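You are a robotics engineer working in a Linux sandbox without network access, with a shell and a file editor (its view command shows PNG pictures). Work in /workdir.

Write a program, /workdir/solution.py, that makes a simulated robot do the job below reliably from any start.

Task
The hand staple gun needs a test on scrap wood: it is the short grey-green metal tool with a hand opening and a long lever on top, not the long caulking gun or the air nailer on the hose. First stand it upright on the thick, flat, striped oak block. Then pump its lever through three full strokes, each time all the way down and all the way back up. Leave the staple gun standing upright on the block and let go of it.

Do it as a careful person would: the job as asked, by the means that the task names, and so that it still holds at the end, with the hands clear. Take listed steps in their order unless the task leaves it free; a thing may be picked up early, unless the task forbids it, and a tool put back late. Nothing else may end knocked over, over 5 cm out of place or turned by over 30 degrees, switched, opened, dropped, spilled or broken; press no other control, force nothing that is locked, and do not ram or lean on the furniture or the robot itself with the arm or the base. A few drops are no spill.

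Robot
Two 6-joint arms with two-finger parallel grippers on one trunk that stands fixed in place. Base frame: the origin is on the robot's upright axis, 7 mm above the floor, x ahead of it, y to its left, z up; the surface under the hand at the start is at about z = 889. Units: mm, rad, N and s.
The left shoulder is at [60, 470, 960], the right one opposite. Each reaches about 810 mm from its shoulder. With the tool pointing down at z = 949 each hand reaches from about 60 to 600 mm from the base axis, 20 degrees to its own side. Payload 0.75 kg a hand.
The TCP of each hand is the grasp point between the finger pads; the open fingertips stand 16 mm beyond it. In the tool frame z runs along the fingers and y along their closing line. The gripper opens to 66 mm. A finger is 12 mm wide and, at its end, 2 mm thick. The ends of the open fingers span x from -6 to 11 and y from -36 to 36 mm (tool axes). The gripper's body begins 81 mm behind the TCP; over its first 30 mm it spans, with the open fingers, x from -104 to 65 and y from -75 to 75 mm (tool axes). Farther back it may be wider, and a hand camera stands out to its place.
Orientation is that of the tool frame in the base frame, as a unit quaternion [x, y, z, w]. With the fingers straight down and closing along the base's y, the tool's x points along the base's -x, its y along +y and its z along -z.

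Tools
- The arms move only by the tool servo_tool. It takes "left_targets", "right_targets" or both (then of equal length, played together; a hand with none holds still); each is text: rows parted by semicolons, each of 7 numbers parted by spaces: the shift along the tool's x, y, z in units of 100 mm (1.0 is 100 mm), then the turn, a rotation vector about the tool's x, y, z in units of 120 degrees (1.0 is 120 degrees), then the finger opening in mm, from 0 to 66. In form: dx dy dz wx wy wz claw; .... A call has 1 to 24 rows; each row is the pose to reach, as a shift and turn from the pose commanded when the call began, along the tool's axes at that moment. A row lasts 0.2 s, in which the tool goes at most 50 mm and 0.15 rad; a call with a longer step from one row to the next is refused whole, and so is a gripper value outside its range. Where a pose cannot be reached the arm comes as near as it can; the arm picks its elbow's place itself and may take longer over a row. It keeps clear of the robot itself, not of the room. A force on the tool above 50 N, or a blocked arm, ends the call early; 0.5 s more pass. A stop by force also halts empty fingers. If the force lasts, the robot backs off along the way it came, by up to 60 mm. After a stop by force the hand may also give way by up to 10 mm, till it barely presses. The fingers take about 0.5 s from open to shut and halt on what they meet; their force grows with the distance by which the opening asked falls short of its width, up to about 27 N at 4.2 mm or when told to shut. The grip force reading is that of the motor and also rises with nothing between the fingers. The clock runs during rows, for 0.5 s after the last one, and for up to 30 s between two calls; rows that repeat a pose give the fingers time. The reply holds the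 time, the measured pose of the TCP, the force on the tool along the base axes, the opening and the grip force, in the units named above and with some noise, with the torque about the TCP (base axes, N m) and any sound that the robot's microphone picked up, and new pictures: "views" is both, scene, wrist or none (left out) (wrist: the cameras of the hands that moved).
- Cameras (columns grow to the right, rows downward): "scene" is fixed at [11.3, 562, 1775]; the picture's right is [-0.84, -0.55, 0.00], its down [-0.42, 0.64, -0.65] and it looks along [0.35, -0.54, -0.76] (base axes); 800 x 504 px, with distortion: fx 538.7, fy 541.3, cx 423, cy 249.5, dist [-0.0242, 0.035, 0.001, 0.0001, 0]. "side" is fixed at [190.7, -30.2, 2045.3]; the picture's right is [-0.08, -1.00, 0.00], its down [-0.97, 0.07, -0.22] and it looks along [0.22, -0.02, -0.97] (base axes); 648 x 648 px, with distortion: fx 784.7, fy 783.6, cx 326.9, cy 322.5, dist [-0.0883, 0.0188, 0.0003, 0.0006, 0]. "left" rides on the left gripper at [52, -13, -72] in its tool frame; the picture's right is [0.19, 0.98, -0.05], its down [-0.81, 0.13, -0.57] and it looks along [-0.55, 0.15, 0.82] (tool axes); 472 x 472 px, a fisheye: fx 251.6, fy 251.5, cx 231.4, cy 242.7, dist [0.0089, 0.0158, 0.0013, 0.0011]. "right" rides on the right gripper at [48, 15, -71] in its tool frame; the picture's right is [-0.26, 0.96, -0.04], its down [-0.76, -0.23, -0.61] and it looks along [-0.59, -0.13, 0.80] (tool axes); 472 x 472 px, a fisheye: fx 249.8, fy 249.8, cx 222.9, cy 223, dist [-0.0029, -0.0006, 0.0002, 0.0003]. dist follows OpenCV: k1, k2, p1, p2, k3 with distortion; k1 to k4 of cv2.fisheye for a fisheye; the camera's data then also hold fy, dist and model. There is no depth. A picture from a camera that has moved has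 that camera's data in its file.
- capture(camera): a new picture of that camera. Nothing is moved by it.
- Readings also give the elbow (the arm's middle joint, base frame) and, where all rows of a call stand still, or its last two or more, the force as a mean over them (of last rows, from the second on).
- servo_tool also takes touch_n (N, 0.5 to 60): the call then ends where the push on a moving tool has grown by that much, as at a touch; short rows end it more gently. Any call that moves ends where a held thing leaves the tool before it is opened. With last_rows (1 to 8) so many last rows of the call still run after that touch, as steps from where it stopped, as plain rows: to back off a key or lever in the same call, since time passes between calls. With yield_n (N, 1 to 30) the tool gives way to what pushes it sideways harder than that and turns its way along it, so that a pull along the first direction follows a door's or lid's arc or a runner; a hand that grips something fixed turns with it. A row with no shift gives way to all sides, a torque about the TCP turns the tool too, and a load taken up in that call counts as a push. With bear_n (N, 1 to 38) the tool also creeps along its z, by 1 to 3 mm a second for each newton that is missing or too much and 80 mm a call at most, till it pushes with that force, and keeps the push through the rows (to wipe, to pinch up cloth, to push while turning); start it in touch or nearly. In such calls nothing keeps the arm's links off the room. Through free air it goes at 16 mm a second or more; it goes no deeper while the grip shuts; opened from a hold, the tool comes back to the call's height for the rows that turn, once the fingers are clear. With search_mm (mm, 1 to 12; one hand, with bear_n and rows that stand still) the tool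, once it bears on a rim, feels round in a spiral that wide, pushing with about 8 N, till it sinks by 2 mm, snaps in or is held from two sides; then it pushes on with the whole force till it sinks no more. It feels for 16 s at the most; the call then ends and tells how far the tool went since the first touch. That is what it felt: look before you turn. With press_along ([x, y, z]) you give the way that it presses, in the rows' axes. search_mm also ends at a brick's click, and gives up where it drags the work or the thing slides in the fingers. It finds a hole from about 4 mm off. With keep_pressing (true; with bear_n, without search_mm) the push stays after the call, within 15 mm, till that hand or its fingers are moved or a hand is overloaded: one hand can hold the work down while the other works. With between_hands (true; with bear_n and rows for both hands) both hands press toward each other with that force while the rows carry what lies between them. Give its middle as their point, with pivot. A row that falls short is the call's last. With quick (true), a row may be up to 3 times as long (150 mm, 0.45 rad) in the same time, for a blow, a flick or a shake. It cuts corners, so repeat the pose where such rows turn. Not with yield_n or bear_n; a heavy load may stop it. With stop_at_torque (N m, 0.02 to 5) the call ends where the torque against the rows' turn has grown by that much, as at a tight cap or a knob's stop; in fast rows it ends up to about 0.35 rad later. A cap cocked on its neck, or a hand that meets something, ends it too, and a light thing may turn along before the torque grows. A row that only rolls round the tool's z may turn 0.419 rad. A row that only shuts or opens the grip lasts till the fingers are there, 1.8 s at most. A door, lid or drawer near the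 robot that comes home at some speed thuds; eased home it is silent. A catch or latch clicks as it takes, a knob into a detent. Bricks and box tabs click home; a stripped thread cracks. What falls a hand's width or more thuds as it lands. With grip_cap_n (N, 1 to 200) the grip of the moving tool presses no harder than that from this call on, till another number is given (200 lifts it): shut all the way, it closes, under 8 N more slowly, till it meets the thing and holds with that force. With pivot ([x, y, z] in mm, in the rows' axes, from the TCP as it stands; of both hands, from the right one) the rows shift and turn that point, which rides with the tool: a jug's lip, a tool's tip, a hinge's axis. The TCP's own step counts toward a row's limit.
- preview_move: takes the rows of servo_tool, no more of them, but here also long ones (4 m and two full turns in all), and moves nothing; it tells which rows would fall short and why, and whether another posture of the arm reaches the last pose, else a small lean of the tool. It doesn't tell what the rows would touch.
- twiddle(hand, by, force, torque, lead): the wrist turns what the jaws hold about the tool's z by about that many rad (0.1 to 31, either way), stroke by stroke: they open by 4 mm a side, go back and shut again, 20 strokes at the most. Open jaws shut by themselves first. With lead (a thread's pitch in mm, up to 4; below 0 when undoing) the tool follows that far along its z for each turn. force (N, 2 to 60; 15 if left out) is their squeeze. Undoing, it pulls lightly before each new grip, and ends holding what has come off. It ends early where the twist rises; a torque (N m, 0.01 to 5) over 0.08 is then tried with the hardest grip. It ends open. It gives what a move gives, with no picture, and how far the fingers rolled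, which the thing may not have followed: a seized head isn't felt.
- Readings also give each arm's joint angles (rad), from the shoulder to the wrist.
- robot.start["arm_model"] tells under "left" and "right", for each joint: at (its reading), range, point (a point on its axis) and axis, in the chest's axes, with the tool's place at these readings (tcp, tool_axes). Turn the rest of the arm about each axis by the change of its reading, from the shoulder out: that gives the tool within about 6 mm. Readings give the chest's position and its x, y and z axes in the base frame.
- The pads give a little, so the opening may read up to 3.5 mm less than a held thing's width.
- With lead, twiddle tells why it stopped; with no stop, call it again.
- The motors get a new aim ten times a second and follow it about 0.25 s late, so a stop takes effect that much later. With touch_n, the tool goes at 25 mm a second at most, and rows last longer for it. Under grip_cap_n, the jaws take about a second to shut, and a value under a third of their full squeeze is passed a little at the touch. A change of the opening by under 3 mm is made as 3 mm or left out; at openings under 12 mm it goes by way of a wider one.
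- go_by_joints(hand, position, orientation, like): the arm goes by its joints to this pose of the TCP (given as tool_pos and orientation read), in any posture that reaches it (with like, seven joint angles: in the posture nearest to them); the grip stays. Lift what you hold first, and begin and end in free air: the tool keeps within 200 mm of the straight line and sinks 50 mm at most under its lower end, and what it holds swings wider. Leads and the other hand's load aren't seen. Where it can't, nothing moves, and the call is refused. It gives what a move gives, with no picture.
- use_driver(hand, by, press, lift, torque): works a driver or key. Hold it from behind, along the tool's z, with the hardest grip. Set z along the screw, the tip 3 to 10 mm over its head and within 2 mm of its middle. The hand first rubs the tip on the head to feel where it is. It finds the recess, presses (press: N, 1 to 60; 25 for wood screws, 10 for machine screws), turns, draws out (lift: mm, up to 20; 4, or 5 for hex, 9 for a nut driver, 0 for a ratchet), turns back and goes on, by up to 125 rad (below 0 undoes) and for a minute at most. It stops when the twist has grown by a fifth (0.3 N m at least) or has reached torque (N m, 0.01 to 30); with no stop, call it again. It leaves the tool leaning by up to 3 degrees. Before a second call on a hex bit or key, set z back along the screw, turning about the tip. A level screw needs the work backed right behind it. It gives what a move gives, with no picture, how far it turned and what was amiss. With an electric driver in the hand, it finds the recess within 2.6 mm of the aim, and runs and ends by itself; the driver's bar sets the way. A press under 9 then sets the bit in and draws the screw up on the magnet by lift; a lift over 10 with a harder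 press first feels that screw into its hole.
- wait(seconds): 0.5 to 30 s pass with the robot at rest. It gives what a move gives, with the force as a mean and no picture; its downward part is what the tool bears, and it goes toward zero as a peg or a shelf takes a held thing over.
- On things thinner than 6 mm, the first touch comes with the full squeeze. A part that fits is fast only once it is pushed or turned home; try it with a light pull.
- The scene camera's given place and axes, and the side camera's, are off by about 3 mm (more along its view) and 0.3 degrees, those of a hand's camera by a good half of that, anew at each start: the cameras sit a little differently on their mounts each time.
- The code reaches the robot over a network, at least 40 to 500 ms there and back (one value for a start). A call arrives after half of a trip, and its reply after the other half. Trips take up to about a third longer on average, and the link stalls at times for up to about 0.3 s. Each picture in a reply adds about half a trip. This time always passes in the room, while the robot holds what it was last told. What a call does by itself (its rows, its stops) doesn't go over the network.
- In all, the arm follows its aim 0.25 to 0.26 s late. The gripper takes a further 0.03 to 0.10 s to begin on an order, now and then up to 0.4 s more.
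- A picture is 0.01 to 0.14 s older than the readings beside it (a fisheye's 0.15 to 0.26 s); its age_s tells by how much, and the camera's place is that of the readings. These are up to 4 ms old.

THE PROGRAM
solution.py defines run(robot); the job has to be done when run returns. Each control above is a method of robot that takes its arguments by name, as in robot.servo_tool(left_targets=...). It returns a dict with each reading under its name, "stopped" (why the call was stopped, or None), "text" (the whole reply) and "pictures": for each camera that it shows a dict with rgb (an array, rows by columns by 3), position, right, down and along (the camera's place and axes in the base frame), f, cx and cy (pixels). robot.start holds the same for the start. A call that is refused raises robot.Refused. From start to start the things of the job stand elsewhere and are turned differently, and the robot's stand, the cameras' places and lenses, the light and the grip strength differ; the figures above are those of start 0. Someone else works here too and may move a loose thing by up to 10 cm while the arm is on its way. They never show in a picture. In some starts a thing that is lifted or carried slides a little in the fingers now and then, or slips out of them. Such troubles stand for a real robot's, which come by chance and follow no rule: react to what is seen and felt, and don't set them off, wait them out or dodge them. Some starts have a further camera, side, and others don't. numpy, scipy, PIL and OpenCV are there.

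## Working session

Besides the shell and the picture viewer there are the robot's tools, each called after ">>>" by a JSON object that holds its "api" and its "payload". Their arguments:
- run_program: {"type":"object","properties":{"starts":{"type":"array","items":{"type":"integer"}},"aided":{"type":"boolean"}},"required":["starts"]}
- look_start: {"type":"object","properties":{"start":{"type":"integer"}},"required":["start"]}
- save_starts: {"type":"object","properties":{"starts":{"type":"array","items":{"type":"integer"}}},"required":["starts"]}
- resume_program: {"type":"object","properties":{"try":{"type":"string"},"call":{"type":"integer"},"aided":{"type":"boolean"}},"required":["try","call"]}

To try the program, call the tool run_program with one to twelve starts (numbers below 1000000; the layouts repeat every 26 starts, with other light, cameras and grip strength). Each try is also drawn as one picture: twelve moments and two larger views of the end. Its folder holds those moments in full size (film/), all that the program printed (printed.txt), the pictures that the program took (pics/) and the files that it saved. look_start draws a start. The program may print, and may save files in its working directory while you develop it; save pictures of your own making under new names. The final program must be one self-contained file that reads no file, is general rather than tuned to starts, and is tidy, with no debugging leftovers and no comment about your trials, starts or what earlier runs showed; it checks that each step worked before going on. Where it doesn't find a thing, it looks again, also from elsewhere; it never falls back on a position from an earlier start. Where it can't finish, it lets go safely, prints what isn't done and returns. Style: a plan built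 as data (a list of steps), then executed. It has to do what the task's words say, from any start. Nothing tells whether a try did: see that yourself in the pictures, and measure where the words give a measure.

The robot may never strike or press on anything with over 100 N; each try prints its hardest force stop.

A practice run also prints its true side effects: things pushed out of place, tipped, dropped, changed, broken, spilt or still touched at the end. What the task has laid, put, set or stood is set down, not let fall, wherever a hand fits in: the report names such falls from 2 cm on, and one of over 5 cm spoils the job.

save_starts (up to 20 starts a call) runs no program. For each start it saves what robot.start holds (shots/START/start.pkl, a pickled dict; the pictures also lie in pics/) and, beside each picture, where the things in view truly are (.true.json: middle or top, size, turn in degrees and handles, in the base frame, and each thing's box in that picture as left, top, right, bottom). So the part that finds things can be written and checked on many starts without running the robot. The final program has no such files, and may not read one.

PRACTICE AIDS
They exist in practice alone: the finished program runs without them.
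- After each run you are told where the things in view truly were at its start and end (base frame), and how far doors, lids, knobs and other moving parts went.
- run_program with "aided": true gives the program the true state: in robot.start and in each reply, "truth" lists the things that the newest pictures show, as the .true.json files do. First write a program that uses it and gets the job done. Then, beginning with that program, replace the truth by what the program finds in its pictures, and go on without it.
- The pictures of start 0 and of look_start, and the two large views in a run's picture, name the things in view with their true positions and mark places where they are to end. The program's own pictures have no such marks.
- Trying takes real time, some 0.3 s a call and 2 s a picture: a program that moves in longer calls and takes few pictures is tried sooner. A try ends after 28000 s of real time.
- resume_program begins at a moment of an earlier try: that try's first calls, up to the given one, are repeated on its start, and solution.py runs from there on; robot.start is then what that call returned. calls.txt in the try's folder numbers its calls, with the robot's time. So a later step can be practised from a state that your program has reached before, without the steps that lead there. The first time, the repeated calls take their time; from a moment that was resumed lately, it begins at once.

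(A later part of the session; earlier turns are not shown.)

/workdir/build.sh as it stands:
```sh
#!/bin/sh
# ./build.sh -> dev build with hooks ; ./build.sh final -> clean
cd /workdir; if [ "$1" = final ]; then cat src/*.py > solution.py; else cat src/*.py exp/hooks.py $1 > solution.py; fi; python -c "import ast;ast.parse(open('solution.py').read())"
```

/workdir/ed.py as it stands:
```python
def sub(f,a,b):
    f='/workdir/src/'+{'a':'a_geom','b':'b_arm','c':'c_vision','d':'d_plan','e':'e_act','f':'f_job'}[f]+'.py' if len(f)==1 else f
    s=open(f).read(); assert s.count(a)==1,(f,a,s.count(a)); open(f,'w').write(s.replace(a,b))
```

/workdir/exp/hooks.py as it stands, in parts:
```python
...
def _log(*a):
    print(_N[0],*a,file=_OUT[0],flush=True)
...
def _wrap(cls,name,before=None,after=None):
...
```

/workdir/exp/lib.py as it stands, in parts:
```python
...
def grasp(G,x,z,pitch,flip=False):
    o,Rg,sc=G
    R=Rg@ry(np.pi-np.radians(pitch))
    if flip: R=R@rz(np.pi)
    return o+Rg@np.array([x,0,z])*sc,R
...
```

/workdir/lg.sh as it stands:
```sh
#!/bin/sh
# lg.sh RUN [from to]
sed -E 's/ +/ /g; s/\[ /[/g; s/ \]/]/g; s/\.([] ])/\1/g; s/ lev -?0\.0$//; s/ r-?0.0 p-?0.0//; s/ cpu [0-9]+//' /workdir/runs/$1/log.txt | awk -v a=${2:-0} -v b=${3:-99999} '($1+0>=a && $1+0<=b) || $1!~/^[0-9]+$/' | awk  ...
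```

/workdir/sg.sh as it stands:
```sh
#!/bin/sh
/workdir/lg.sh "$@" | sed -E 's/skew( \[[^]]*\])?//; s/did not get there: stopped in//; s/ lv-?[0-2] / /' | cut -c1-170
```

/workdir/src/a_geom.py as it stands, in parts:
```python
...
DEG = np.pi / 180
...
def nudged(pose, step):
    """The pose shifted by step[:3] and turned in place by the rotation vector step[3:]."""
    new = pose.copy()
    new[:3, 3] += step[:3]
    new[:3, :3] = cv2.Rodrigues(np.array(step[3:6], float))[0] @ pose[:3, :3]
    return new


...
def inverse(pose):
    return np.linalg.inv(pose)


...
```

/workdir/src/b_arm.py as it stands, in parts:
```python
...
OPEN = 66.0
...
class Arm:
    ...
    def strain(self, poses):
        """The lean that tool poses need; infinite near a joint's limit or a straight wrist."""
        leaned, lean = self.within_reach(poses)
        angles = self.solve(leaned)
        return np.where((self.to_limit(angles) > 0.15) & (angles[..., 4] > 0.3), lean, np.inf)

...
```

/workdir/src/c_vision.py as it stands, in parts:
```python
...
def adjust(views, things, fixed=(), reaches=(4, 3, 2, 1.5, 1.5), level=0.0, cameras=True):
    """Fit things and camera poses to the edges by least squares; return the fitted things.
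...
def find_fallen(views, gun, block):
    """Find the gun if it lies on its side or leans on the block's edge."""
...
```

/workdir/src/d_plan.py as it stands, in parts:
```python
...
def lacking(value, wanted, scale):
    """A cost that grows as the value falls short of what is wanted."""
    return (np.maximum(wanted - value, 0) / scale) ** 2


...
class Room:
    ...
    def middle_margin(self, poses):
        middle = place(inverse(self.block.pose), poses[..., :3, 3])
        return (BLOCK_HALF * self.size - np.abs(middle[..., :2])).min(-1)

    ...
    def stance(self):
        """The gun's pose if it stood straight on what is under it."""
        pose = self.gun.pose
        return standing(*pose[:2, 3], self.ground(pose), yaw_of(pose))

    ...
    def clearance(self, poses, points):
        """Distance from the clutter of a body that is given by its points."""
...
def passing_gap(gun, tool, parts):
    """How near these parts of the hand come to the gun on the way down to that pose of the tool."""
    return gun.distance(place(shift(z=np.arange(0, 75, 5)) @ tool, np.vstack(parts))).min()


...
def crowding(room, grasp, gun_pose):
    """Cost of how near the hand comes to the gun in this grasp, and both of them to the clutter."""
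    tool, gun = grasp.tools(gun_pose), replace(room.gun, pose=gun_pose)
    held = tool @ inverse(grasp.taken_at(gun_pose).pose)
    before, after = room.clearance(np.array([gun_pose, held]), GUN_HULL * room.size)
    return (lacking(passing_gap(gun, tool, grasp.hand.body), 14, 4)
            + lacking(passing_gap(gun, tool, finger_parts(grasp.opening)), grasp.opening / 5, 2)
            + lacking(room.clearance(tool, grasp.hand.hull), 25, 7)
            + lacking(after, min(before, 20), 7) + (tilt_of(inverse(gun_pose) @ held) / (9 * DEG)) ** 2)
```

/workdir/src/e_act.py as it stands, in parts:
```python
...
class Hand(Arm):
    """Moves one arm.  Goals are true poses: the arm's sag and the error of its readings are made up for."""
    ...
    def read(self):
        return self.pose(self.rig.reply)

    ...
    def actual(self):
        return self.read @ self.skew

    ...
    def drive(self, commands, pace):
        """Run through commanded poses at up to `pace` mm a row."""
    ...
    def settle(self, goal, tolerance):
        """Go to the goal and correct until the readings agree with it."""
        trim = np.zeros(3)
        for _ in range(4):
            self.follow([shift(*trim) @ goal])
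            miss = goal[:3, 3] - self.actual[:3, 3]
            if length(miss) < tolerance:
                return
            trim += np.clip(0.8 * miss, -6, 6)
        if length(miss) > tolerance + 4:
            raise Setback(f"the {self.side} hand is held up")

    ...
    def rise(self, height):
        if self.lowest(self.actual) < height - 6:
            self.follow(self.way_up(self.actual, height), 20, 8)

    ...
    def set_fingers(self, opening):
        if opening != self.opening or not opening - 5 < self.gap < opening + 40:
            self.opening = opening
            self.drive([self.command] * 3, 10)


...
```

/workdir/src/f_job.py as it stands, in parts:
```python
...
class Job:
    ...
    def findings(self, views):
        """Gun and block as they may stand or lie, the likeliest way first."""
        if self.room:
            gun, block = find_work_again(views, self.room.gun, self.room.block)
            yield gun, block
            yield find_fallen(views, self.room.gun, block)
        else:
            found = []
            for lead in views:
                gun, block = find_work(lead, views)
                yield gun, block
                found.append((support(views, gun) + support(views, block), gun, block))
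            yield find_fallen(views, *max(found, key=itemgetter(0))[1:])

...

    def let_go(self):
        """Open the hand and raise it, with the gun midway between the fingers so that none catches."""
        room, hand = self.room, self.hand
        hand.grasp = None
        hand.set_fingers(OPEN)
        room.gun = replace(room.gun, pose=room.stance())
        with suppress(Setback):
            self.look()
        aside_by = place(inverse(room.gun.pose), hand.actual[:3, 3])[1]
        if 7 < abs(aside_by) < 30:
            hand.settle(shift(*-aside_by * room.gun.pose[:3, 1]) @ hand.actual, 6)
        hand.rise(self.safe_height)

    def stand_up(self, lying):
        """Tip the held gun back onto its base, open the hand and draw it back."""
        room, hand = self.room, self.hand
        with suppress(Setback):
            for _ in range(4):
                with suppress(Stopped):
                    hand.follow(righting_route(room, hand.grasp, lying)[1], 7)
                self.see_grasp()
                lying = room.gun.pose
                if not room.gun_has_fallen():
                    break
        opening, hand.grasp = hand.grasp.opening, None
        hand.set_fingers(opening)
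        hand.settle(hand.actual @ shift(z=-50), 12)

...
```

```bash
cd /workdir && ./sg.sh 034_start667 10 90 | grep -v "mv r"
```

```text
12 look [506.3 141.8 801.3] y-40.3 r-57.3 p0.6 err [0.1 -0.3 6.9] 0.7 sup sc0.81/127 si0.63/100 le0.85/53 ri0.76/36 blk 0.96  | T [540 182 794] y-41.0 t90
12 STEP take L x-67 p15f [506.3 141.8 801.3 -40.3]
13 mv l z986.4 e-2,0,2 d242 L0 F2,0,6 g66 
14 mv l z984.2 d242 L2 F2,0,5 g34 
19 look [506.1 141.2 801.3] y-40.7 r-57.3 p0.6 err [0.2 -1.1 6.9] 0.3 sup sc0.78/117 si0.60/100 le0.77/111 ri0.76/36 blk 0.96  
20 mv l z849.3 e0,-1,1 d259 L1 F2,0,6 g34 
25 look [506 140.7 801.3] y-40.5 r-57.3 p0.6 err [-0 -1.5 6.9] 0.5 sup sc0.81/87 si0.64/97 le0.77/89 ri0.76/36 blk 0.96  
26 mv l z830.6 e7,-1,22 d259 L-19 F-7,0,21 g33 
27 mv l z828.7 e12,-3,26 d260 L-23 F5,-1,25 g33 
28 mv l z826.7 e16,-6,30 d262 L-27 F5,-2,31 g33 
29 mv l z805.7 e6,-6,15 d266 L-12 F1,-1,18 g34 
29 !! SETBACK in take the left hand is held up
29 STEP get_clear
30 mv l z981.2 e3,0,-4 d246 L24 F-2,0,-6 g34 
31 mv l z982.1 d246 L23 F8,1,-2 g66 
32 mv l z1300.1 e0,-2,1 d231 L7 F2,0,-6 g66 
34 mv l z1219.7 e0,-2,0 d256 L5 F10,0,12 g66 
39 mv l z1299.4 e-4,2,0 d232 L3 F-6,0,-12 g66 
45 look [506.1 140.7 801.1] y-40.4 r-57.3 p0.5 err [-0.1 -1.4 6.9] 0.6 sup sc0.80/127 si0.62/100 le0.85/53 ri0.77/36 blk 0.96  
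45 STEP take L x-67 p15f [506.1 140.7 801.1 -40.4]
46 mv l z986.9 e-2,2,2 d243 L0 F1,0,5 g66 
47 mv l z984.7 d243 L2 F-2,0,2 g34 
52 look [506 140.4 801.1] y-40.6 r-57.3 p0.5 err [0.1 -1.9 6.9] 0.4 sup sc0.78/117 si0.60/99 le0.78/111 ri0.76/36 blk 0.96  
53 mv l z849.2 e1,1,0 d260 L2 F1,1,5 g34 
58 look [505.7 140.9 801.1] y-40.7 r-57.3 p0.5 err [-0.1 -1.4 6.9] 0.3 sup sc0.79/88 si0.65/97 le0.82/83 ri0.76/36 blk 0.96  
59 mv l z810.3 e-1,0,1 d261 L1 F1,0,5 g34 
60 mv l z809.7 d261 L1 F3,0,6 g10 | T [539 181 794] y-40.0 t90
60 STEP stand_up [457.7 163.7 801.1 -20.4]
64 mv l z924.0 e1,-1,2 d178 L8 F-16,6,1 g10 | T [457 173 836] y-25.0 t8
69 look [478 148.1 802.2] y-30.2 r3.3 p-5.5 err [15.1 -25 18.2] -5.2 sup sc0.34/59 si0.53/39 le0.59/39 ri0.48/35 blk 0.96  | T [457 173 836] y-25.0 t7
71 mv l z927.9 e2,-4,5 d177 L12 F-8,1,-1 g11 | T [472 170 834] y-28.0 t3
76 look [476.2 162.9 788.9] y-27.4 r-2.7 p1.7 err [6.7 -5.6 7.2] 0.6 sup sc0.53/54 si0.68/39 le0.41/59 ri0.58/34 blk 0.96  
77 mv l z926.2 d178 L13 F-7,3,-1 g34 | T [471 168 834] y-28.0 t0
78 mv l z931.8 e1,1,-1 d162 L4 F-17,8,4 g34 
78 STEP finish
79 mv l z1028.7 e2,0,-7 d144 L23 F21,-7,-4 g34 
80 mv l z1029.4 d144 L22 F15,-5,-4 g66 
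82 mv l z1298.2 e0,-1,-1 d214 L5 F6,0,11 g66 
88 look [467.7 163 788.9] y-28.0 r-2.7 p1.7 err [-0.8 -3.5 7.2] -0.0 sup sc0.54/57 si0.42/45 le0.70/28 ri0.79/50 blk 0.96  
88 !! SETBACK in finish the staple gun does not stand well on the block
88 STEP get_clear
89 mv l z1219.6 e-1,-1,0 d251 L5 F9,-1,12 g66 
```

View /workdir/runs/034_start667/film.png

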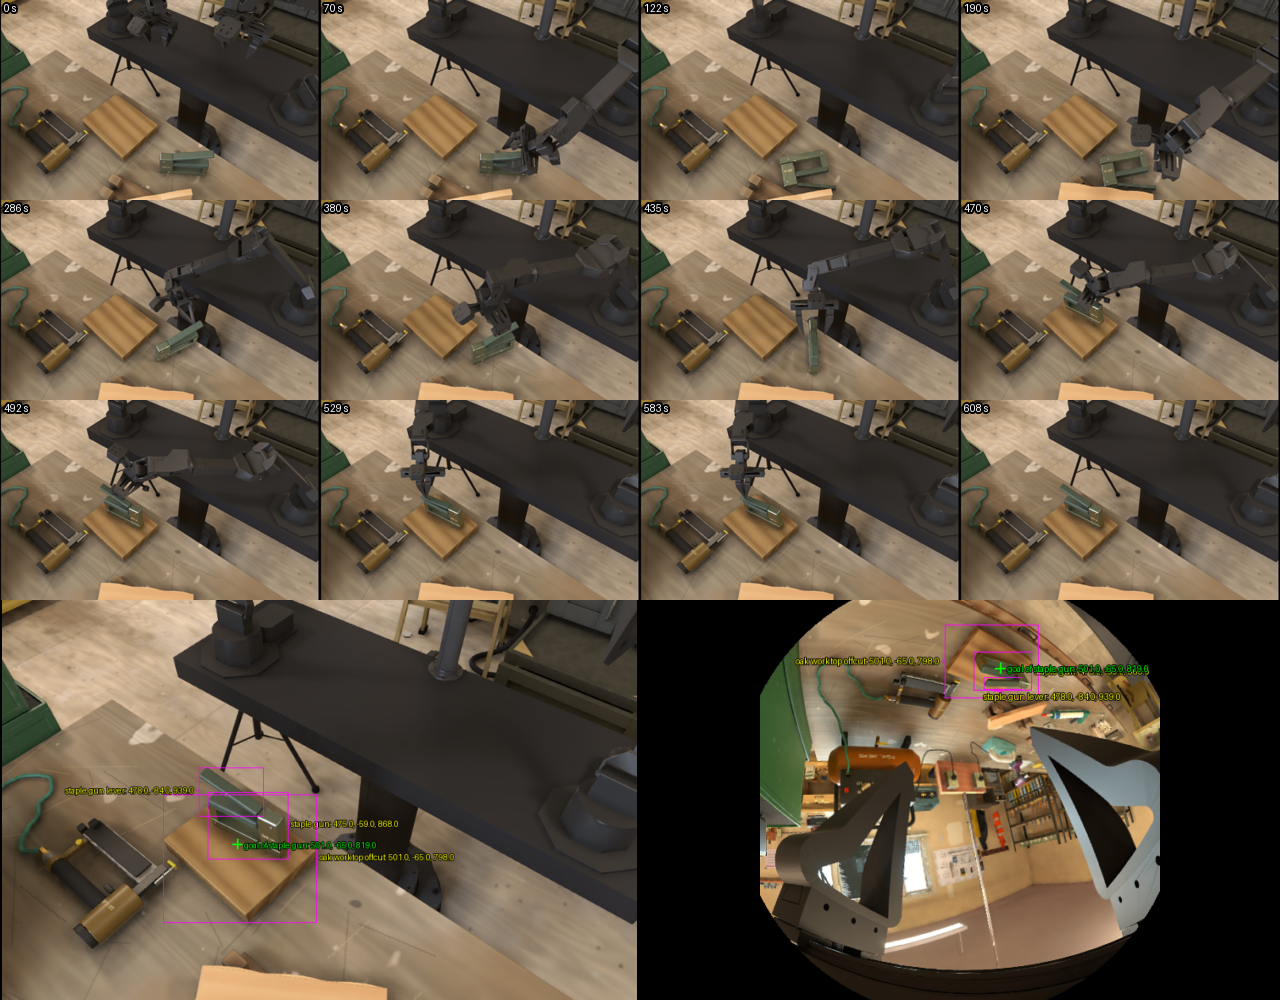

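```bash
cd /workdir && cat > /tmp/e.py <<'EOF'
import sys,re; sys.path.insert(0,'/workdir')
from ed import *
sub('d','''    return (lacking(passing_gap(gun, tool, grasp.hand.body), 14, 4)''','''    hand_gap = room.clearance(tool, grasp.hand.hull)
    return (lacking(passing_gap(gun, tool, grasp.hand.body), 14, 4)''')
sub('d','''            + lacking(room.clearance(tool, grasp.hand.hull), 25, 7)
''','''            + lacking(hand_gap, 25, 7) + lacking(hand_gap, 10, 0.5)
''')
sub('e','''                return
            trim += np.clip''','''                return
            if miss[2] < -16:
                break
            trim += np.clip''')
sub('e','''"""Go to the goal and correct until the readings agree with it."""''','''"""Go to the goal and correct until the readings agree with it, unless the hand rests on something."""''')
sub('f','''    def let_go(self):''','''    def open_hand(self):
        opening, self.hand.grasp = self.hand.grasp.opening, None
        self.hand.set_fingers(opening)
        self.room.gun = replace(self.room.gun, pose=self.room.stance())

    def let_go(self):''')
sub('f','''        hand.grasp = None
        hand.set_fingers(OPEN)
        room.gun = replace(room.gun, pose=room.stance())
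''','''        self.open_hand()
''')
sub('f','''        opening, hand.grasp = hand.grasp.opening, None
        hand.set_fingers(opening)
        hand.settle''','''        self.open_hand()
        hand.settle''')
sub('f','''            yield find_fallen(views, *max(found, key=itemgetter(0))[1:])''','''            yield adjust(views, find_fallen(views, *max(found, key=itemgetter(0))[1:]), level=20)''')
EOF
python /tmp/e.py
cat > exp/topple.py <<'EOF'


# ---- a fall, made by tilting the gun and opening the fingers during the lift
_Q={}
def _lo(j,*a):
    if 'left' not in _Q:
        s=int(j.rig.robot.start['pictures']['scene']['cx']*100); c=np.random.default_rng(s); _Q['left']=c.uniform(-90,50); _Q['job']=j; _Q['sg']=c.choice([-1,1])
_wrap(Job,'lift_over',before=_lo)
_f0=Hand.follow
def _follow(h,goals,*a,**k):
    j=_Q.get('job')
    if j and h.grasp:
        m=j.room.middle_margin(np.array(goals)@inverse(h.grasp.pose))
        if m.max()>_Q['left']:
            n=np.argmax(m>_Q['left'])+1; _Q['job']=None; _f0(h,goals[:n],*a,**k)
            G=h.actual@inverse(h.grasp.pose); T=[nudged(h.actual,np.r_[0,0,-10,s*26*DEG*G[:3,0]]) for s in (_Q['sg'],-_Q['sg'])]
            with suppress(Setback): _f0(h,[T[int(h.strain(T[0])>h.strain(T[1])+8*DEG)]],10,np.inf)
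            _log('!! DROP at margin %d'%m[n-1]); h.opening=66; h.drive([h.command]*3,10); g=h.grasp; h.grasp=None; h.rise(j.safe_height); h.grasp=g; return
    _f0(h,goals,*a,**k)
Hand.follow=_follow
EOF
python - <<'EOF'
import glob,re
import numpy as np
E=[]
for f in glob.glob('/workdir/runs/0[23]*/log.txt'):
    L=open(f).read().split('\n'); st=''
    for i,l in enumerate(L):
        if 'STEP' in l: st=l.split()[2]
        m=re.search(r' e(-?\d+),(-?\d+),(-?\d+)',l)
        if m and st in('take','reach_lever','let_up','let_go','press_down') and int(m[3])>10 and int(f.split('/')[3][:3])>=25: E.append((f.split('/')[3],st,l.split()[0],m[0]))
print(len(E),E[:30])
EOF
./build.sh exp/topple.py
```

```text
22 [('032_start652', 'let_go', '100', ' e3,-1,13'), ('034_start667', 'take', '26', ' e7,-1,22'), ('034_start667', 'take', '27', ' e12,-3,26'), ('034_start667', 'take', '28', ' e16,-6,30'), ('034_start667', 'take', '29', ' e6,-6,15'), ('031_start633', 'let_go', '59', ' e-2,-2,14'), ('031_start633', 'let_go', '189', ' e-2,0,14'), ('027_start477', 'let_go', '58', ' e-1,-1,18'), ('026_start425', 'take', '68', ' e-1,-3,14'), ('026_start425', 'take', '69', ' e-2,-5,21'), ('026_start425', 'take', '70', ' e-2,-4,22'), ('026_start425', 'take', '71', ' e-1,-3,21'), ('026_start399', 'take', '79', ' e-2,-4,23'), ('026_start399', 'take', '80', ' e-1,-3,21'), ('026_start399', 'take', '81', ' e-2,-1,24'), ('026_start399', 'take', '82', ' e-2,2,26'), ('026_start399', 'take', '110', ' e0,-2,16'), ('026_start399', 'take', '111', ' e-1,-2,14'), ('026_start399', 'take', '112', ' e-2,-3,20'), ('026_start399', 'take', '113', ' e-3,-2,21'), ('026_start399', 'take', '184', ' e-3,3,11'), ('026_start399', 'take', '193', ' e-2,-2,11')]
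```

```bash
cd /workdir && ./sg.sh 027_start477 50 62; ./sg.sh 031_start633 52 61
```

```text
51 look [608.3 -1.8 971.1] y-11.8 r-0.4 p0.1 err [1.4 -0.4 -4.2] 0.2 sup sc0.85/76 si0.68/41 le0.80/40 ri0.83/55 blk 0.92  | T [607 -1 1037] y-12.0 t0 lev 0.7
51 STEP let_go
52 mv l z1128.9 d156 L6 F-10,1,-4 g66 | T [607 -1 1037] y-12.0 t0
57 look [608.6 -1 971] y-11.9 err [1.6 0 -4.3] 0.1 sup sc0.87/75 si0.70/45 le0.82/54 ri0.82/56 blk 0.92  
58 mv l z1227.1 e-1,-1,18 d122 L11 F-24,5,-13 g66 
52 look [609.4 5 972] y-12.0 r1.8 p-0.5 err [0.5 2.2 -3.6] -1.0 sup sc0.71/39 si0.76/33 le0.78/58 ri0.83/54 blk 0.94  | T [608 1 1037] y-11.0 t0 lev 0.9
52 STEP let_go
53 mv l z1145.3 d146 L12 F-9,2,-5 g66 | T [608 1 1037] y-11.0 t0
58 look [607.8 1.4 973.3] y-11.7 err [-0.2 0.4 -2.3] -0.7 sup sc0.83/49 si0.85/37 le0.83/64 ri0.84/54 blk 0.93  
59 mv l z1226.3 e-2,-2,14 d119 L16 F-22,4,-13 g66 
```

>>> {"api": "run_program", "payload": {"starts": [676,677,679,681,682,684,686,689,690,693], "aided": true}}

```text
start 676: the program ran to its end; ended at 678 s after 410 calls; force stops 1, the hardest at 50 N; side effects: none; picture: runs/035_start676/film.png
truly, at the start (base frame, mm): staple gun middle [532.0, 109.0, 949.0], turned -119.0 degrees; oak worktop offcut middle [404.0, -225.0, 909.0], turned 81.0 degrees; staple gun lever middle [547.0, 134.0, 1030.0], turned to -0.0 degrees (shut 0.0, open 24.0); nailer magazine middle [614.0, -429.0, 931.0], slid to 0.0 (shut 0.0, open 116.0); nailer magazine catch middle [649.0, -500.0, 931.0], slid to -0.0 (shut 0.0, open 3.0); nailer safety nose middle [593.0, -286.0, 920.0], slid to -0.0 (shut 0.0, open 8.0)
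truly, at the end (base frame, mm): staple gun middle [411.0, -215.0, 989.0], turned 46.0 degrees; oak worktop offcut middle [404.0, -225.0, 909.0], turned 81.0 degrees; staple gun lever middle [391.0, -236.0, 1070.0], turned to -0.0 degrees (shut 0.0, open 24.0)
truly, parts that move: staple gun lever turns from 0 (shut) to 24 (open) degrees: -0 at the start, -0 to 24 on the way, -0 at the end; nailer magazine slides from 0 (shut) to 116 (open) mm: 0 at the start, 0 to 0 on the way, 0 at the end; nailer magazine catch slides from 0 (shut) to 3 (open) mm: -0 at the start, -0 to -0 on the way, -0 at the end; nailer safety nose slides from 0 (shut) to 8 (open) mm: -0 at the start, -0 to -0 on the way, -0 at the end; caulking gun rod slides from 0 (shut) to 142 (open) mm: 0 at the start, 0 to 0 on the way, 0 at the end; caulking gun trigger turns from 0 (shut) to 24 (open) degrees: -0 at the start, -0 to -0 on the way, -0 at the end; nailer trigger slides from 0 (shut) to 7 (open) mm: -0 at the start, -0 to -0 on the way, -0 at the end; marking bench drawer slides from 0 (shut) to 337 (open) mm: 0 at the start, 0 to 0 on the way, 0 at the end
87 !! DROP at margin 23 / 89 lift_over gun is not in the hand / 89 set_down gun is not in the hand / 89 set_down gun is not in the hand / 89 set_down gun is not in the hand / 93 look gun or the block is not where it was / 138 finish gun does not stand well on the block / 243 right 5 (right 50 N (the readings are f

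start 677: the program ran to its end; ended at 564 s after 390 calls; force stops 0; side effects: none; picture: runs/035_start677/film.png
truly, at the start (base frame, mm): staple gun middle [521.0, 59.0, 942.0], turned -42.0 degrees; oak worktop offcut middle [548.0, -226.0, 902.0], turned 4.0 degrees; staple gun lever middle [500.0, 78.0, 1020.0], turned to -0.0 degrees (shut 0.0, open 24.0); caulking gun middle [627.0, 492.0, 904.0], turned 9.0 degrees; nozzle cap middle [606.0, 309.0, 910.0], turned 9.0 degrees; caulking gun rod middle [543.0, 721.0, 909.0], slid to 0.0 (shut 0.0, open 139.0)
truly, at the end (base frame, mm): staple gun middle [546.0, -205.0, 981.0], turned -140.0 degrees; oak worktop offcut middle [548.0, -226.0, 902.0], turned 4.0 degrees; staple gun lever middle [568.0, -186.0, 1059.0], turned to -0.0 degrees (shut 0.0, open 24.0)
truly, parts that move: staple gun lever turns from 0 (shut) to 24 (open) degrees: -0 at the start, -0 to 24 on the way, -0 at the end; caulking gun rod slides from 0 (shut) to 139 (open) mm: 0 at the start, 0 to 0 on the way, 0 at the end; marking bench drawer slides from 0 (shut) to 330 (open) mm: 26.5 at the start, 26.5 to 26.5 on the way, 26.5 at the end; nailer safety nose slides from 0 (shut) to 8 (open) mm: -0 at the start, -0 to -0 on the way, -0 at the end; nailer trigger slides from 0 (shut) to 7 (open) mm: -0 at the start, -0 to -0 on the way, -0 at the end; nailer magazine slides from 0 (shut) to 113 (open) mm: 0 at the start, 0 to 0 on the way, 0 at the end; nailer magazine catch slides from 0 (shut) to 3 (open) mm: -0 at the start, -0 to -0 on the way, -0 at the end; air coupler collar slides from 0 (shut) to 6 (open) mm: -0 at the start, -0 to -0 on the way, -0 at the end
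93 !! DROP at margin -65 / 95 lift_over gun is not in the hand / 95 set_down gun is not in the hand / 95 set_down gun is not in the hand / 95 set_down gun is not in the hand / 99 look gun or the block is not where it was / 143 finish gun does not stand well on the block

start 679: the program ran to its end; ended at 391 s after 247 calls; force stops 0; side effects: none; picture: runs/035_start679/film.png
truly, at the start (base frame, mm): staple gun middle [643.0, 203.0, 821.0], turned 96.0 degrees; oak worktop offcut middle [484.0, -78.0, 785.0], turned 17.0 degrees; staple gun lever middle [645.0, 177.0, 893.0], turned to -0.0 degrees (shut 0.0, open 24.0)
truly, at the end (base frame, mm): staple gun middle [477.0, -66.0, 857.0], turned 61.0 degrees; oak worktop offcut middle [484.0, -78.0, 785.0], turned 17.0 degrees; staple gun lever middle [465.0, -88.0, 929.0], turned to -0.0 degrees (shut 0.0, open 24.0)
truly, parts that move: staple gun lever turns from 0 (shut) to 24 (open) degrees: -0 at the start, -0 to 24 on the way, -0 at the end; iron heat dial turns from 0 (shut) to 270 (open) degrees: 0 at the start, 0 to 0 on the way, 0 at the end; marking bench drawer slides from 0 (shut) to 302 (open) mm: 0 at the start, 0 to 0 on the way, 0 at the end; caulking gun trigger turns from 0 (shut) to 24 (open) degrees: -0 at the start, -0 to -0 on the way, -0 at the end; nailer safety nose slides from 0 (shut) to 8 (open) mm: -0 at the start, -0 to -0 on the way, -0 at the end; nailer trigger slides from 0 (shut) to 7 (open) mm: -0 at the start, -0 to -0 on the way, -0 at the end; nailer magazine slides from 0 (shut) to 104 (open) mm: 0 at the start, 0 to 0 on the way, 0 at the end; nailer magazine catch slides from 0 (shut) to 3 (open) mm: -0 at the start, -0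 to -0 on the way, -0 at the end
73 !! DROP at margin 57 / 75 lift_over gun is not in the hand / 75 set_down gun is not in the hand / 75 set_down gun is not in the hand / 75 set_down gun is not in the hand / 132 finish the lever has yet to be pumped

start 681: the program ran to its end; ended at 455 s after 313 calls; force stops 1, the hardest at 50 N; side effects: none; picture: runs/035_start681/film.png
truly, at the start (base frame, mm): staple gun middle [512.0, 160.0, 839.0], turned 138.0 degrees; oak worktop offcut middle [452.0, -217.0, 803.0], turned 95.0 degrees; staple gun lever middle [531.0, 142.0, 911.0], turned to -0.0 degrees (shut 0.0, open 24.0); nailer safety nose middle [603.0, -140.0, 814.0], slid to -0.0 (shut 0.0, open 8.0)
truly, at the end (base frame, mm): staple gun middle [459.0, -202.0, 875.0], turned 60.0 degrees; oak worktop offcut middle [452.0, -217.0, 803.0], turned 95.0 degrees; staple gun lever middle [446.0, -225.0, 947.0], turned to -0.0 degrees (shut 0.0, open 24.0)
truly, parts that move: staple gun lever turns from 0 (shut) to 24 (open) degrees: -0 at the start, -0 to 24 on the way, -0 at the end; nailer safety nose slides from 0 (shut) to 8 (open) mm: -0 at the start, -0 to -0 on the way, -0 at the end; caulking gun rod slides from 0 (shut) to 127 (open) mm: 0 at the start, 0 to 0 on the way, 0 at the end; marking bench drawer slides from 0 (shut) to 301 (open) mm: 0 at the start, 0 to 0 on the way, 0 at the end; nailer trigger slides from 0 (shut) to 7 (open) mm: -0 at the start, -0 to -0 on the way, -0 at the end; nailer magazine slides from 0 (shut) to 103 (open) mm: 0 at the start, 0 to 0 on the way, 0 at the end; nailer magazine catch slides from 0 (shut) to 3 (open) mm: -0 at the start, -0 to -0 on the way, -0 at the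 end; air coupler collar slides from 0 (shut) to 6 (open) mm: -0 at the start, -0 to -0 on the way, -0 at the end
89 !! DROP at margin -38 / 91 lift_over gun is not in the hand / 91 set_down gun is not in the hand / 91 set_down gun is not in the hand / 91 set_down gun is not in the hand / 299 right 1 (right 50 N (the readings are f

start 682: the program ran to its end; ended at 644 s after 419 calls; force stops 0; side effects: none; picture: runs/035_start682/film.png
truly, at the start (base frame, mm): staple gun middle [535.0, 210.0, 969.0], turned 152.0 degrees; oak worktop offcut middle [436.0, -141.0, 932.0], turned -100.0 degrees; staple gun lever middle [559.0, 197.0, 1044.0], turned to -0.0 degrees (shut 0.0, open 24.0)
truly, at the end (base frame, mm): staple gun middle [466.0, -101.0, 1007.0], turned -127.0 degrees; oak worktop offcut middle [456.0, -118.0, 932.0], turned -102.0 degrees; staple gun lever middle [482.0, -80.0, 1081.0], turned to -0.0 degrees (shut 0.0, open 24.0)
truly, parts that move: staple gun lever turns from 0 (shut) to 24 (open) degrees: -0 at the start, -0 to 24 on the way, -0 at the end; caulking gun rod slides from 0 (shut) to 132 (open) mm: 0 at the start, 0 to 0 on the way, 0 at the end; caulking gun trigger turns from 0 (shut) to 24 (open) degrees: -0 at the start, -0 to -0 on the way, -0 at the end; nailer safety nose slides from 0 (shut) to 8 (open) mm: -0 at the start, -0 to -0 on the way, -0 at the end; marking bench drawer slides from 0 (shut) to 312 (open) mm: 0 at the start, 0 to 0 on the way, 0 at the end; nailer trigger slides from 0 (shut) to 7 (open) mm: -0 at the start, -0 to -0 on the way, -0 at the end; nailer magazine slides from 0 (shut) to 107 (open) mm: 0 at the start, 0 to 0 on the way, 0 at the end; nailer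 magazine catch slides from 0 (shut) to 3 (open) mm: -0 at the start, -0 to -0 on the way, -0 at the end
49 !! DROP at margin -71 / 51 lift_over gun is not in the hand / 51 set_down gun is not in the hand / 51 set_down gun is not in the hand / 51 set_down gun is not in the hand / 56 look gun or the block is not where it was / 83 take gun is not where it was planned for / 135 finish gun does not stand well on the block

start 684: the program ran to its end; ended at 322 s after 231 calls; force stops 0; side effects: none; picture: runs/035_start684/film.png
truly, at the start (base frame, mm): staple gun middle [575.0, 177.0, 879.0], turned 133.0 degrees; oak worktop offcut middle [487.0, -166.0, 842.0], turned -115.0 degrees; staple gun lever middle [593.0, 158.0, 953.0], turned to -0.0 degrees (shut 0.0, open 24.0)
truly, at the end (base frame, mm): staple gun middle [500.0, -143.0, 916.0], turned 102.0 degrees; oak worktop offcut middle [487.0, -166.0, 842.0], turned -115.0 degrees; staple gun lever middle [506.0, -169.0, 989.0], turned to -0.0 degrees (shut 0.0, open 24.0)
truly, parts that move: staple gun lever turns from 0 (shut) to 24 (open) degrees: -0 at the start, -0 to 24 on the way, -0 at the end; caulking gun rod slides from 0 (shut) to 130 (open) mm: 0 at the start, 0 to 0 on the way, 0 at the end; marking bench drawer slides from 0 (shut) to 308 (open) mm: 0 at the start, 0 to 0 on the way, 0 at the end; caulking gun trigger turns from 0 (shut) to 24 (open) degrees: -0 at the start, -0 to -0 on the way, -0 at the end; nailer safety nose slides from 0 (shut) to 8 (open) mm: -0 at the start, -0 to -0 on the way, -0 at the end; nailer trigger slides from 0 (shut) to 7 (open) mm: -0 at the start, -0 to -0 on the way, -0 at the end; nailer magazine slides from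 0 (shut) to 106 (open) mm: 0 at the start, 0 to 0 on the way, 0 at the end; nailer magazine catch slides from 0 (shut) to 3 (open) mm: -0 at the start, -0 to -0 on the way, -0 at the end
61 !! DROP at margin 6 / 63 lift_over gun is not in the hand / 63 set_down gun is not in the hand / 63 set_down gun is not in the hand / 63 set_down gun is not in the hand / 68 look gun or the block is not where it was

start 686: the program ran to its end; ended at 565 s after 194 calls; force stops 0; side effects: stapler tipped; picture: runs/035_start686/film.png
truly, at the start (base frame, mm): staple gun middle [467.0, 116.0, 982.0], turned -32.0 degrees; oak worktop offcut middle [441.0, -256.0, 940.0], turned -111.0 degrees; staple gun lever middle [442.0, 132.0, 1064.0], turned to -0.0 degrees (shut 0.0, open 24.0); caulking gun middle [645.0, 588.0, 942.0], turned 18.0 degrees; nozzle cap middle [653.0, 396.0, 949.0], turned 18.0 degrees; nailer magazine middle [673.0, -353.0, 963.0], slid to 0.0 (shut 0.0, open 118.0)
truly, at the end (base frame, mm): staple gun middle [539.0, -81.0, 961.0], turned -114.0 degrees; oak worktop offcut middle [441.0, -256.0, 940.0], turned -111.0 degrees; staple gun lever middle [626.0, -88.0, 954.0], turned to -0.0 degrees (shut 0.0, open 24.0)
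truly, parts that move: staple gun lever turns from 0 (shut) to 24 (open) degrees: -0 at the start, -0 to 2 on the way, -0 at the end; nailer magazine slides from 0 (shut) to 118 (open) mm: 0 at the start, 0 to 0 on the way, 0 at the end; caulking gun rod slides from 0 (shut) to 145 (open) mm: 0 at the start, 0 to 0 on the way, 0 at the end; nailer safety nose slides from 0 (shut) to 9 (open) mm: -0 at the start, -0 to -0 on the way, -0 at the end; marking bench drawer slides from 0 (shut) to 344 (open) mm: 0 at the start, 0 to 0 on the way, 0 at the end; nailer trigger slides from 0 (shut) to 8 (open) mm: -0 at the start, -0 to -0 on the way, -0 at the end; nailer magazine catch slides from 0 (shut) to 3 (open) mm: -0 at the start, -0 to -0 on the way, -0 at the end; air coupler collar slides from 0 (shut) to 6 (open) mm: -0 at the start, -0 to -0 on the way, -0 at the end
Not done: the staple gun has fallen over where it cannot be stood up. The staple gun was not seen standing on the block; 0 of 3 strokes were made.
101 !! DROP at margin 1 / 103 lift_over gun is not in the hand / 103 set_down gun is not in the hand / 103 set_down gun is not in the hand / 103 set_down gun is not in the hand / 107 look gun or the block is not where it was / 122 plan gun has fallen over where it cannot be  / 134 plan gun has fallen over where it cannot be  / 146 plan gun has fallen over where it cannot be  / 158 plan gun has fal

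start 689: the program ran to its end; ended at 334 s after 244 calls; force stops 0; side effects: none; picture: runs/035_start689/film.png
truly, at the start (base frame, mm): staple gun middle [490.0, 433.0, 1055.0], turned 178.0 degrees; oak worktop offcut middle [449.0, -65.0, 1014.0], turned 100.0 degrees; staple gun lever middle [519.0, 432.0, 1135.0], turned to -0.0 degrees (shut 0.0, open 24.0); nozzle cap middle [579.0, 623.0, 1022.0], turned 40.0 degrees; caulking gun middle [501.0, 794.0, 1016.0], turned 40.0 degrees; plywood shelf middle [710.0, 478.0, 1064.0], turned -93.0 degrees; shelf cradle middle [710.0, 478.0, 1028.0], turned -93.0 degrees
truly, at the end (base frame, mm): staple gun middle [457.0, -65.0, 1094.0], turned 139.0 degrees; oak worktop offcut middle [449.0, -65.0, 1014.0], turned 100.0 degrees; staple gun lever middle [478.0, -84.0, 1175.0], turned to -0.0 degrees (shut 0.0, open 24.0)
truly, parts that move: staple gun lever turns from 0 (shut) to 24 (open) degrees: -0 at the start, -0 to 24 on the way, -0 at the end; caulking gun rod slides from 0 (shut) to 142 (open) mm: 0 at the start, 0 to 0 on the way, 0 at the end; caulking gun trigger turns from 0 (shut) to 24 (open) degrees: -0 at the start, -0 to -0 on the way, -0 at the end; marking bench drawer slides from 0 (shut) to 336 (open) mm: 0 at the start, 0 to 0 on the way, 0 at the end; nailer safety nose slides from 0 (shut) to 8 (open) mm: -0 at the start, -0 to -0 on the way, -0 at the end; nailer trigger slides from 0 (shut) to 7 (open) mm: -0 at the start, -0 to -0 on the way, -0 at the end; nailer magazine slides from 0 (shut) to 115 (open) mm: 0 at the start, 0 to 0 on the way, 0 at the end; nailer magazine catch slides from 0 (shut) to 3 (open) mm: -0 at the start, -0 to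 -0 on the way, -0 at the end
67 !! DROP at margin 16 / 69 lift_over gun is not in the hand / 69 set_down gun is not in the hand / 69 set_down gun is not in the hand / 69 set_down gun is not in the hand / 74 look gun or the block is not where it was

start 690: the program ran to its end; ended at 336 s after 265 calls; force stops 0; side effects: none; picture: runs/035_start690/film.png
truly, at the start (base frame, mm): staple gun middle [551.0, 302.0, 854.0], turned 52.0 degrees; oak worktop offcut middle [448.0, -43.0, 817.0], turned -66.0 degrees; staple gun lever middle [534.0, 281.0, 928.0], turned to -0.0 degrees (shut 0.0, open 24.0); nozzle cap middle [551.0, 445.0, 825.0], turned 6.0 degrees
truly, at the end (base frame, mm): staple gun middle [455.0, -10.0, 891.0], turned 81.0 degrees; oak worktop offcut middle [448.0, -43.0, 817.0], turned -65.0 degrees; staple gun lever middle [450.0, -36.0, 965.0], turned to -0.0 degrees (shut 0.0, open 24.0)
truly, parts that move: staple gun lever turns from 0 (shut) to 24 (open) degrees: -0 at the start, -0 to 24 on the way, -0 at the end; work light battery release button slides from 0 (shut) to 3 (open) mm: -0 at the start, -0 to -0 on the way, -0 at the end; marking bench drawer slides from 0 (shut) to 308 (open) mm: 0 at the start, 0 to 0 on the way, 0 at the end; iron heat dial turns from 0 (shut) to 270 (open) degrees: 0 at the start, 0 to 0 on the way, 0 at the end; nailer safety nose slides from 0 (shut) to 8 (open) mm: -0 at the start, -0 to -0 on the way, -0 at the end; caulking gun trigger turns from 0 (shut) to 24 (open) degrees: -0 at the start, -0 to -0 on the way, -0 at the end; nailer trigger slides from 0 (shut) to 7 (open) mm: -0 at the start, -0 to -0 on the way, -0 at the end; nailer magazine slides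 from 0 (shut) to 106 (open) mm: 0 at the start, 0 to 0 on the way, 0 at the end
60 !! DROP at margin -46 / 61 left arm out of reach / 61 set_down gun is not in the hand / 61 set_down gun is not in the hand / 61 set_down gun is not in the hand / 67 let_go the left hand is held up

start 693: the program ran to its end; ended at 1052 s after 560 calls; force stops 0; side effects: none; picture: runs/035_start693/film.png
truly, at the start (base frame, mm): staple gun middle [505.0, 235.0, 834.0], turned -57.0 degrees; oak worktop offcut middle [501.0, -65.0, 798.0], turned -95.0 degrees; staple gun lever middle [491.0, 256.0, 904.0], turned to -0.0 degrees (shut 0.0, open 24.0); nozzle cap middle [633.0, 371.0, 805.0], turned 29.0 degrees; plywood shelf middle [688.0, 211.0, 835.0], turned -43.0 degrees; nailer safety nose middle [624.0, -133.0, 808.0], slid to -0.0 (shut 0.0, open 7.0); caulking gun middle [594.0, 531.0, 800.0], turned 30.0 degrees
truly, at the end (base frame, mm): staple gun middle [482.0, -45.0, 868.0], turned 100.0 degrees; oak worktop offcut middle [502.0, -64.0, 798.0], turned -95.0 degrees; staple gun lever middle [486.0, -70.0, 939.0], turned to -0.0 degrees (shut 0.0, open 24.0)
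truly, parts that move: staple gun lever turns from 0 (shut) to 24 (open) degrees: -0 at the start, -0 to 24 on the way, -0 at the end; nailer safety nose slides from 0 (shut) to 7 (open) mm: -0 at the start, -0 to -0 on the way, -0 at the end; marking bench drawer slides from 0 (shut) to 294 (open) mm: 0 at the start, 0 to 0 on the way, 0 at the end; caulking gun trigger turns from 0 (shut) to 24 (open) degrees: -0 at the start, -0 to -0 on the way, -0 at the end; nailer trigger slides from 0 (shut) to 6 (open) mm: -0 at the start, -0 to -0 on the way, -0 at the end; nailer magazine slides from 0 (shut) to 101 (open) mm: 0 at the start, 0 to 0 on the way, 0 at the end; caulking gun rod slides from 0 (shut) to 124 (open) mm: 0 at the start, 0 to 0 on the way, 0 at the end; nailer magazine catch slides from 0 (shut) to 3 (open) mm: -0 at the start, -0 to -0 on the way, -0 at the end
51 left 10 (left hand): the held thing left the  / 51 set_down gun is not in the hand / 51 set_down gun is not in the hand / 51 set_down gun is not in the hand / 57 look gun or the block is not where it was / 93 left 13 (left hand): the held thing left the  / 104 look gun or the block is not where it was / 134 left 4 (left hand): the held thing left the  / 145 finish gun does not stand well on the
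```

```bash
cd /workdir; ./sg.sh 035_start693 0 400 | grep -E "STEP (take|stand|lift|slide)|!!" | cut -c1-150; ./sg.sh 035_start693 36 52
```

```text
12 STEP take L x-3 p40f [505.7 242.3 778.2 -57.1]
27 STEP slide [505.7 242.3 778.2 -57.1]
32 STEP lift_over [505.2 -42.1 813 -58.8]
51 !! SETBACK in drive the left arm  row 10 (left hand): the held thing left the tool; the commanded pose is now the measure
51 !! SETBACK in set_down the staple gun is not in the hand
51 !! SETBACK in set_down the staple gun is not in the hand
51 !! SETBACK in set_down the staple gun is not in the hand
57 !! SETBACK in look the staple gun or the block is not where it was
76 STEP take L x-46 p15f [475.2 205.1 791.2 -22.1]
91 STEP stand_up [475.2 205.1 791.2 -22.1]
93 !! SETBACK in drive the left arm  row 13 (left hand): the held thing left the tool; the commanded pose is now the measure
104 !! SETBACK in look the staple gun or the block is not where it was
116 STEP take L x-46 p15f [474.9 210 790.9 -21.4]
131 STEP stand_up [474.9 210 790.9 -21.4]
134 !! SETBACK in drive the left arm  row 4 (left hand): the held thing left the tool; the commanded pose is now the measured
145 !! SETBACK in finish the staple gun does not stand well on the block
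157 STEP take L x-46 p15f [477.7 223 791.3 -18.9]
173 STEP stand_up [477.7 223 791.3 -18.9]
193 !! SETBACK in finish the staple gun does not stand well on the block
205 STEP take L x13 p0 [480.1 238 778.2 -18]
219 STEP slide [458.7 252.6 778.2 12]
245 STEP take L x9 p-40f [458.7 252.6 778.2 12]
261 STEP slide [458.7 192.6 778.2 48]
275 STEP lift_over [474.2 -54.8 813 97.2]
289 !! DROP at margin 0
291 !! SETBACK in lift_over the staple gun is not in the hand
291 !! SETBACK in set_down the staple gun is not in the hand
291 !! SETBACK in set_down the staple gun is not in the hand
291 !! SETBACK in set_down the staple gun is not in the hand
296 !! SETBACK in look the staple gun or the block is not where it was
310 STEP take L x-42 p-15f [424.6 196.8 790.6 45.4]
326 STEP stand_up [424.6 196.8 790.6 45.4]
346 !! SETBACK in finish the staple gun does not stand well on the block
358 STEP take L x9 p-40 [418.6 204.2 778.2 47.4]
373 STEP slide [418.6 204.2 778.2 47.4]
378 STEP lift_over [474.4 -55 813 97.1]
38 look [540.7 232.5 832.3] y-57.8 r1.2 p0.3 err [1.9 6.7 -3.1] -0.8 sup sc0.75/24 si0.83/42 le0.69/55 ri0.72/31 blk 0.95  | T [538 225 888] y-57.0 t1
39 mv l z938.0 e-2,1,-6 d270 L21 F3,1,-3 g23 | T [506 164 881] y-58.0 t1
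44 look [507.4 171.6 824.1] y-58.7 r0.5 p1.3 err [1.7 6.4 -4.4] -0.7 sup sc0.71/24 si0.76/27 le0.72/54 ri0.74/32 blk 0.93  
45 mv l z947.7 e4,1,-3 d268 L31 F-9,0,-13 g23 | T [511 161 891] y-58.0 t1
50 look [512.8 168.5 835.4] y-58.3 r0.8 p1.3 err [1.8 6 -3] -0.3 sup sc0.73/24 si0.80/30 le0.73/55 ri0.75/32 blk 0.93  
51 !! SETBACK in drive the left arm  row 10 (left hand): the held thing left the tool; the commanded pose is now the measure
51 mv l z959.0 e-16,24,11 d261 L0 F-4,-1,-1 g0 | T [453 149 794] y-22.0 t90
51 STEP get_clear
51 STEP set_down
51 !! SETBACK in set_down the staple gun is not in the hand
51 STEP set_down
51 !! SETBACK in set_down the staple gun is not in the hand
51 STEP set_down
51 !! SETBACK in set_down the staple gun is not in the hand
51 STEP let_go
52 mv l z959.7 d261 L0 F8,0,2 g66 
```

```bash
cd /workdir && ./sg.sh 035_start682 46 135 | grep -v "mv r" | cut -c1-150 | sed -E 's/ sup .*blk [0-9.]+//'
```

```text
47 look [515.4 52.3 967] y157.1 r0.6 p-1.0 err [0.6 0.5 0.1] 0.1  | T [516 52 1023] y157.0 t1
48 mv l z1089.3 e1,2,-5 d220 L23 F7,0,0 g25 | T [511 48 1022] y156.0 t1
49 mv l z1074.3 e-2,-1,-5 d202 L26 F-25,6,-16 g25 | T [519 74 1010] y156.0 t23
49 !! DROP at margin -71
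50 mv l z1082.2 d199 L18 F-6,2,-3 g66 | T [504 34 944] y157.0 t72
51 mv l z1128.1 e0,0,-2 d177 L9 F-25,5,-11 g66 
51 !! SETBACK in lift_over the staple gun is not in the hand
51 STEP get_clear
51 STEP set_down
51 !! SETBACK in set_down the staple gun is not in the hand
51 STEP set_down
51 !! SETBACK in set_down the staple gun is not in the hand
51 STEP set_down
51 !! SETBACK in set_down the staple gun is not in the hand
51 STEP let_go
56 !! SETBACK in look the staple gun or the block is not where it was
56 look [515.4 52.3 912.2] y157.1 err [11.4 18.3 24.3] 0.1 lv14  
57 mv l z1301.0 e1,-2,2 d228 L3 F9,0,15 g66 
59 mv l z1220.0 e-1,-3,0 d252 L4 F9,0,12 g66 
64 mv l z1299.1 e-2,2,0 d229 L7 F-2,0,-11 g66 
70 look [525.4 83.7 925.6] y156.9 r-54.4 p-0.1 err [0.6 0.6 -0.9] -0.1  
70 STEP take L x-42 p-30 [525.4 83.7 925.6 156.9]
71 mv l z1122.9 e-3,2,-4 d152 L11 F-28,-1,-12 g66 
72 mv l z1122.7 d152 L11 F-29,-1,-14 g34 
77 look [524 84.6 925.6] y157.1 r-54.4 p-0.1 err [-0.7 1.5 -0.9] 0.1  
78 mv l z1011.7 e0,0,-3 d139 L11 F-34,-1,-8 g34 | T [524 61 942] y156.0 t75
83 look [563.5 123.9 925.6] y157.5 r-54.4 p-0.1 err [-9.8 -21.4 15.1] -2.5  | T [553 96 928] y160
83 !! SETBACK in take the staple gun is not where it was planned for
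83 STEP get_clear
84 mv l z1133.2 e0,1,4 d141 L31 F34,2,11 g34 
85 mv l z1131.1 d141 L33 F37,2,13 g66 
86 mv l z1299.9 e0,0,1 d225 L4 F9,0,13 g66 
88 mv l z1221.1 e0,-1,1 d249 L3 F9,0,10 g66 
93 mv l z1298.4 e-2,2,-1 d226 L4 F-7,-1,-14 g66 
99 look [572.9 149.9 926] y159.7 r-57.3 p0.6 err [0.4 1.2 -2.2] -0.3  
99 STEP take L x-42 p-31 [572.9 149.9 926 159.7]
100 mv l z1117.0 e-2,0,0 d149 L7 F-27,1,-12 g66 
101 mv l z1117.9 d149 L7 F-17,0,-5 g34 
106 look [572.2 150.8 926] y159.7 r-57.3 p0.6 err [-0.3 2.2 -2.2] -0.3  
107 mv l z970.1 e0,2,-3 d142 L11 F-33,2,-6 g34 
112 look [572.4 150.6 926] y160.1 r-57.3 p0.6 err [0.3 1.9 -2.2] 0.1  
113 mv l z939.1 e1,1,6 d142 L8 F9,0,5 g34 
114 mv l z931.5 e2,2,3 d144 L11 F12,0,6 g34 
115 mv l z929.9 d146 L13 F-9,0,2 g11 | T [553 97 928] y160.0 t90
115 STEP stand_up [572.9 149.9 926 159.7]
119 mv l z1047.8 e-1,-1,2 d137 L13 F5,1,2 g11 | T [576 155 971] y158.0 t2
124 look [576.5 158.9 912.9] y158.0 r-2.2 p0.5 err [-0.7 2.1 -2] 0.0  
125 mv l z1047.4 d135 L9 F7,1,4 g34 | T [576 156 969] y158.0 t0
126 mv l z1040.9 e-1,-3,-1 d150 L31 F22,5,-5 g34 
126 STEP finish
127 mv l z1184.6 e8,2,-4 d120 L29 F-3,-1,-7 g34 
128 mv l z1185.1 d120 L29 F-2,1,0 g66 
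129 mv l z1300.0 e1,-2,1 d234 L3 F8,0,13 g66 
135 look [575.7 158.1 912.2] y157.7 err [-0.3 2.1 -0.7] -0.3  
135 !! SETBACK in finish the staple gun does not stand well on the block
135 STEP get_clear
```

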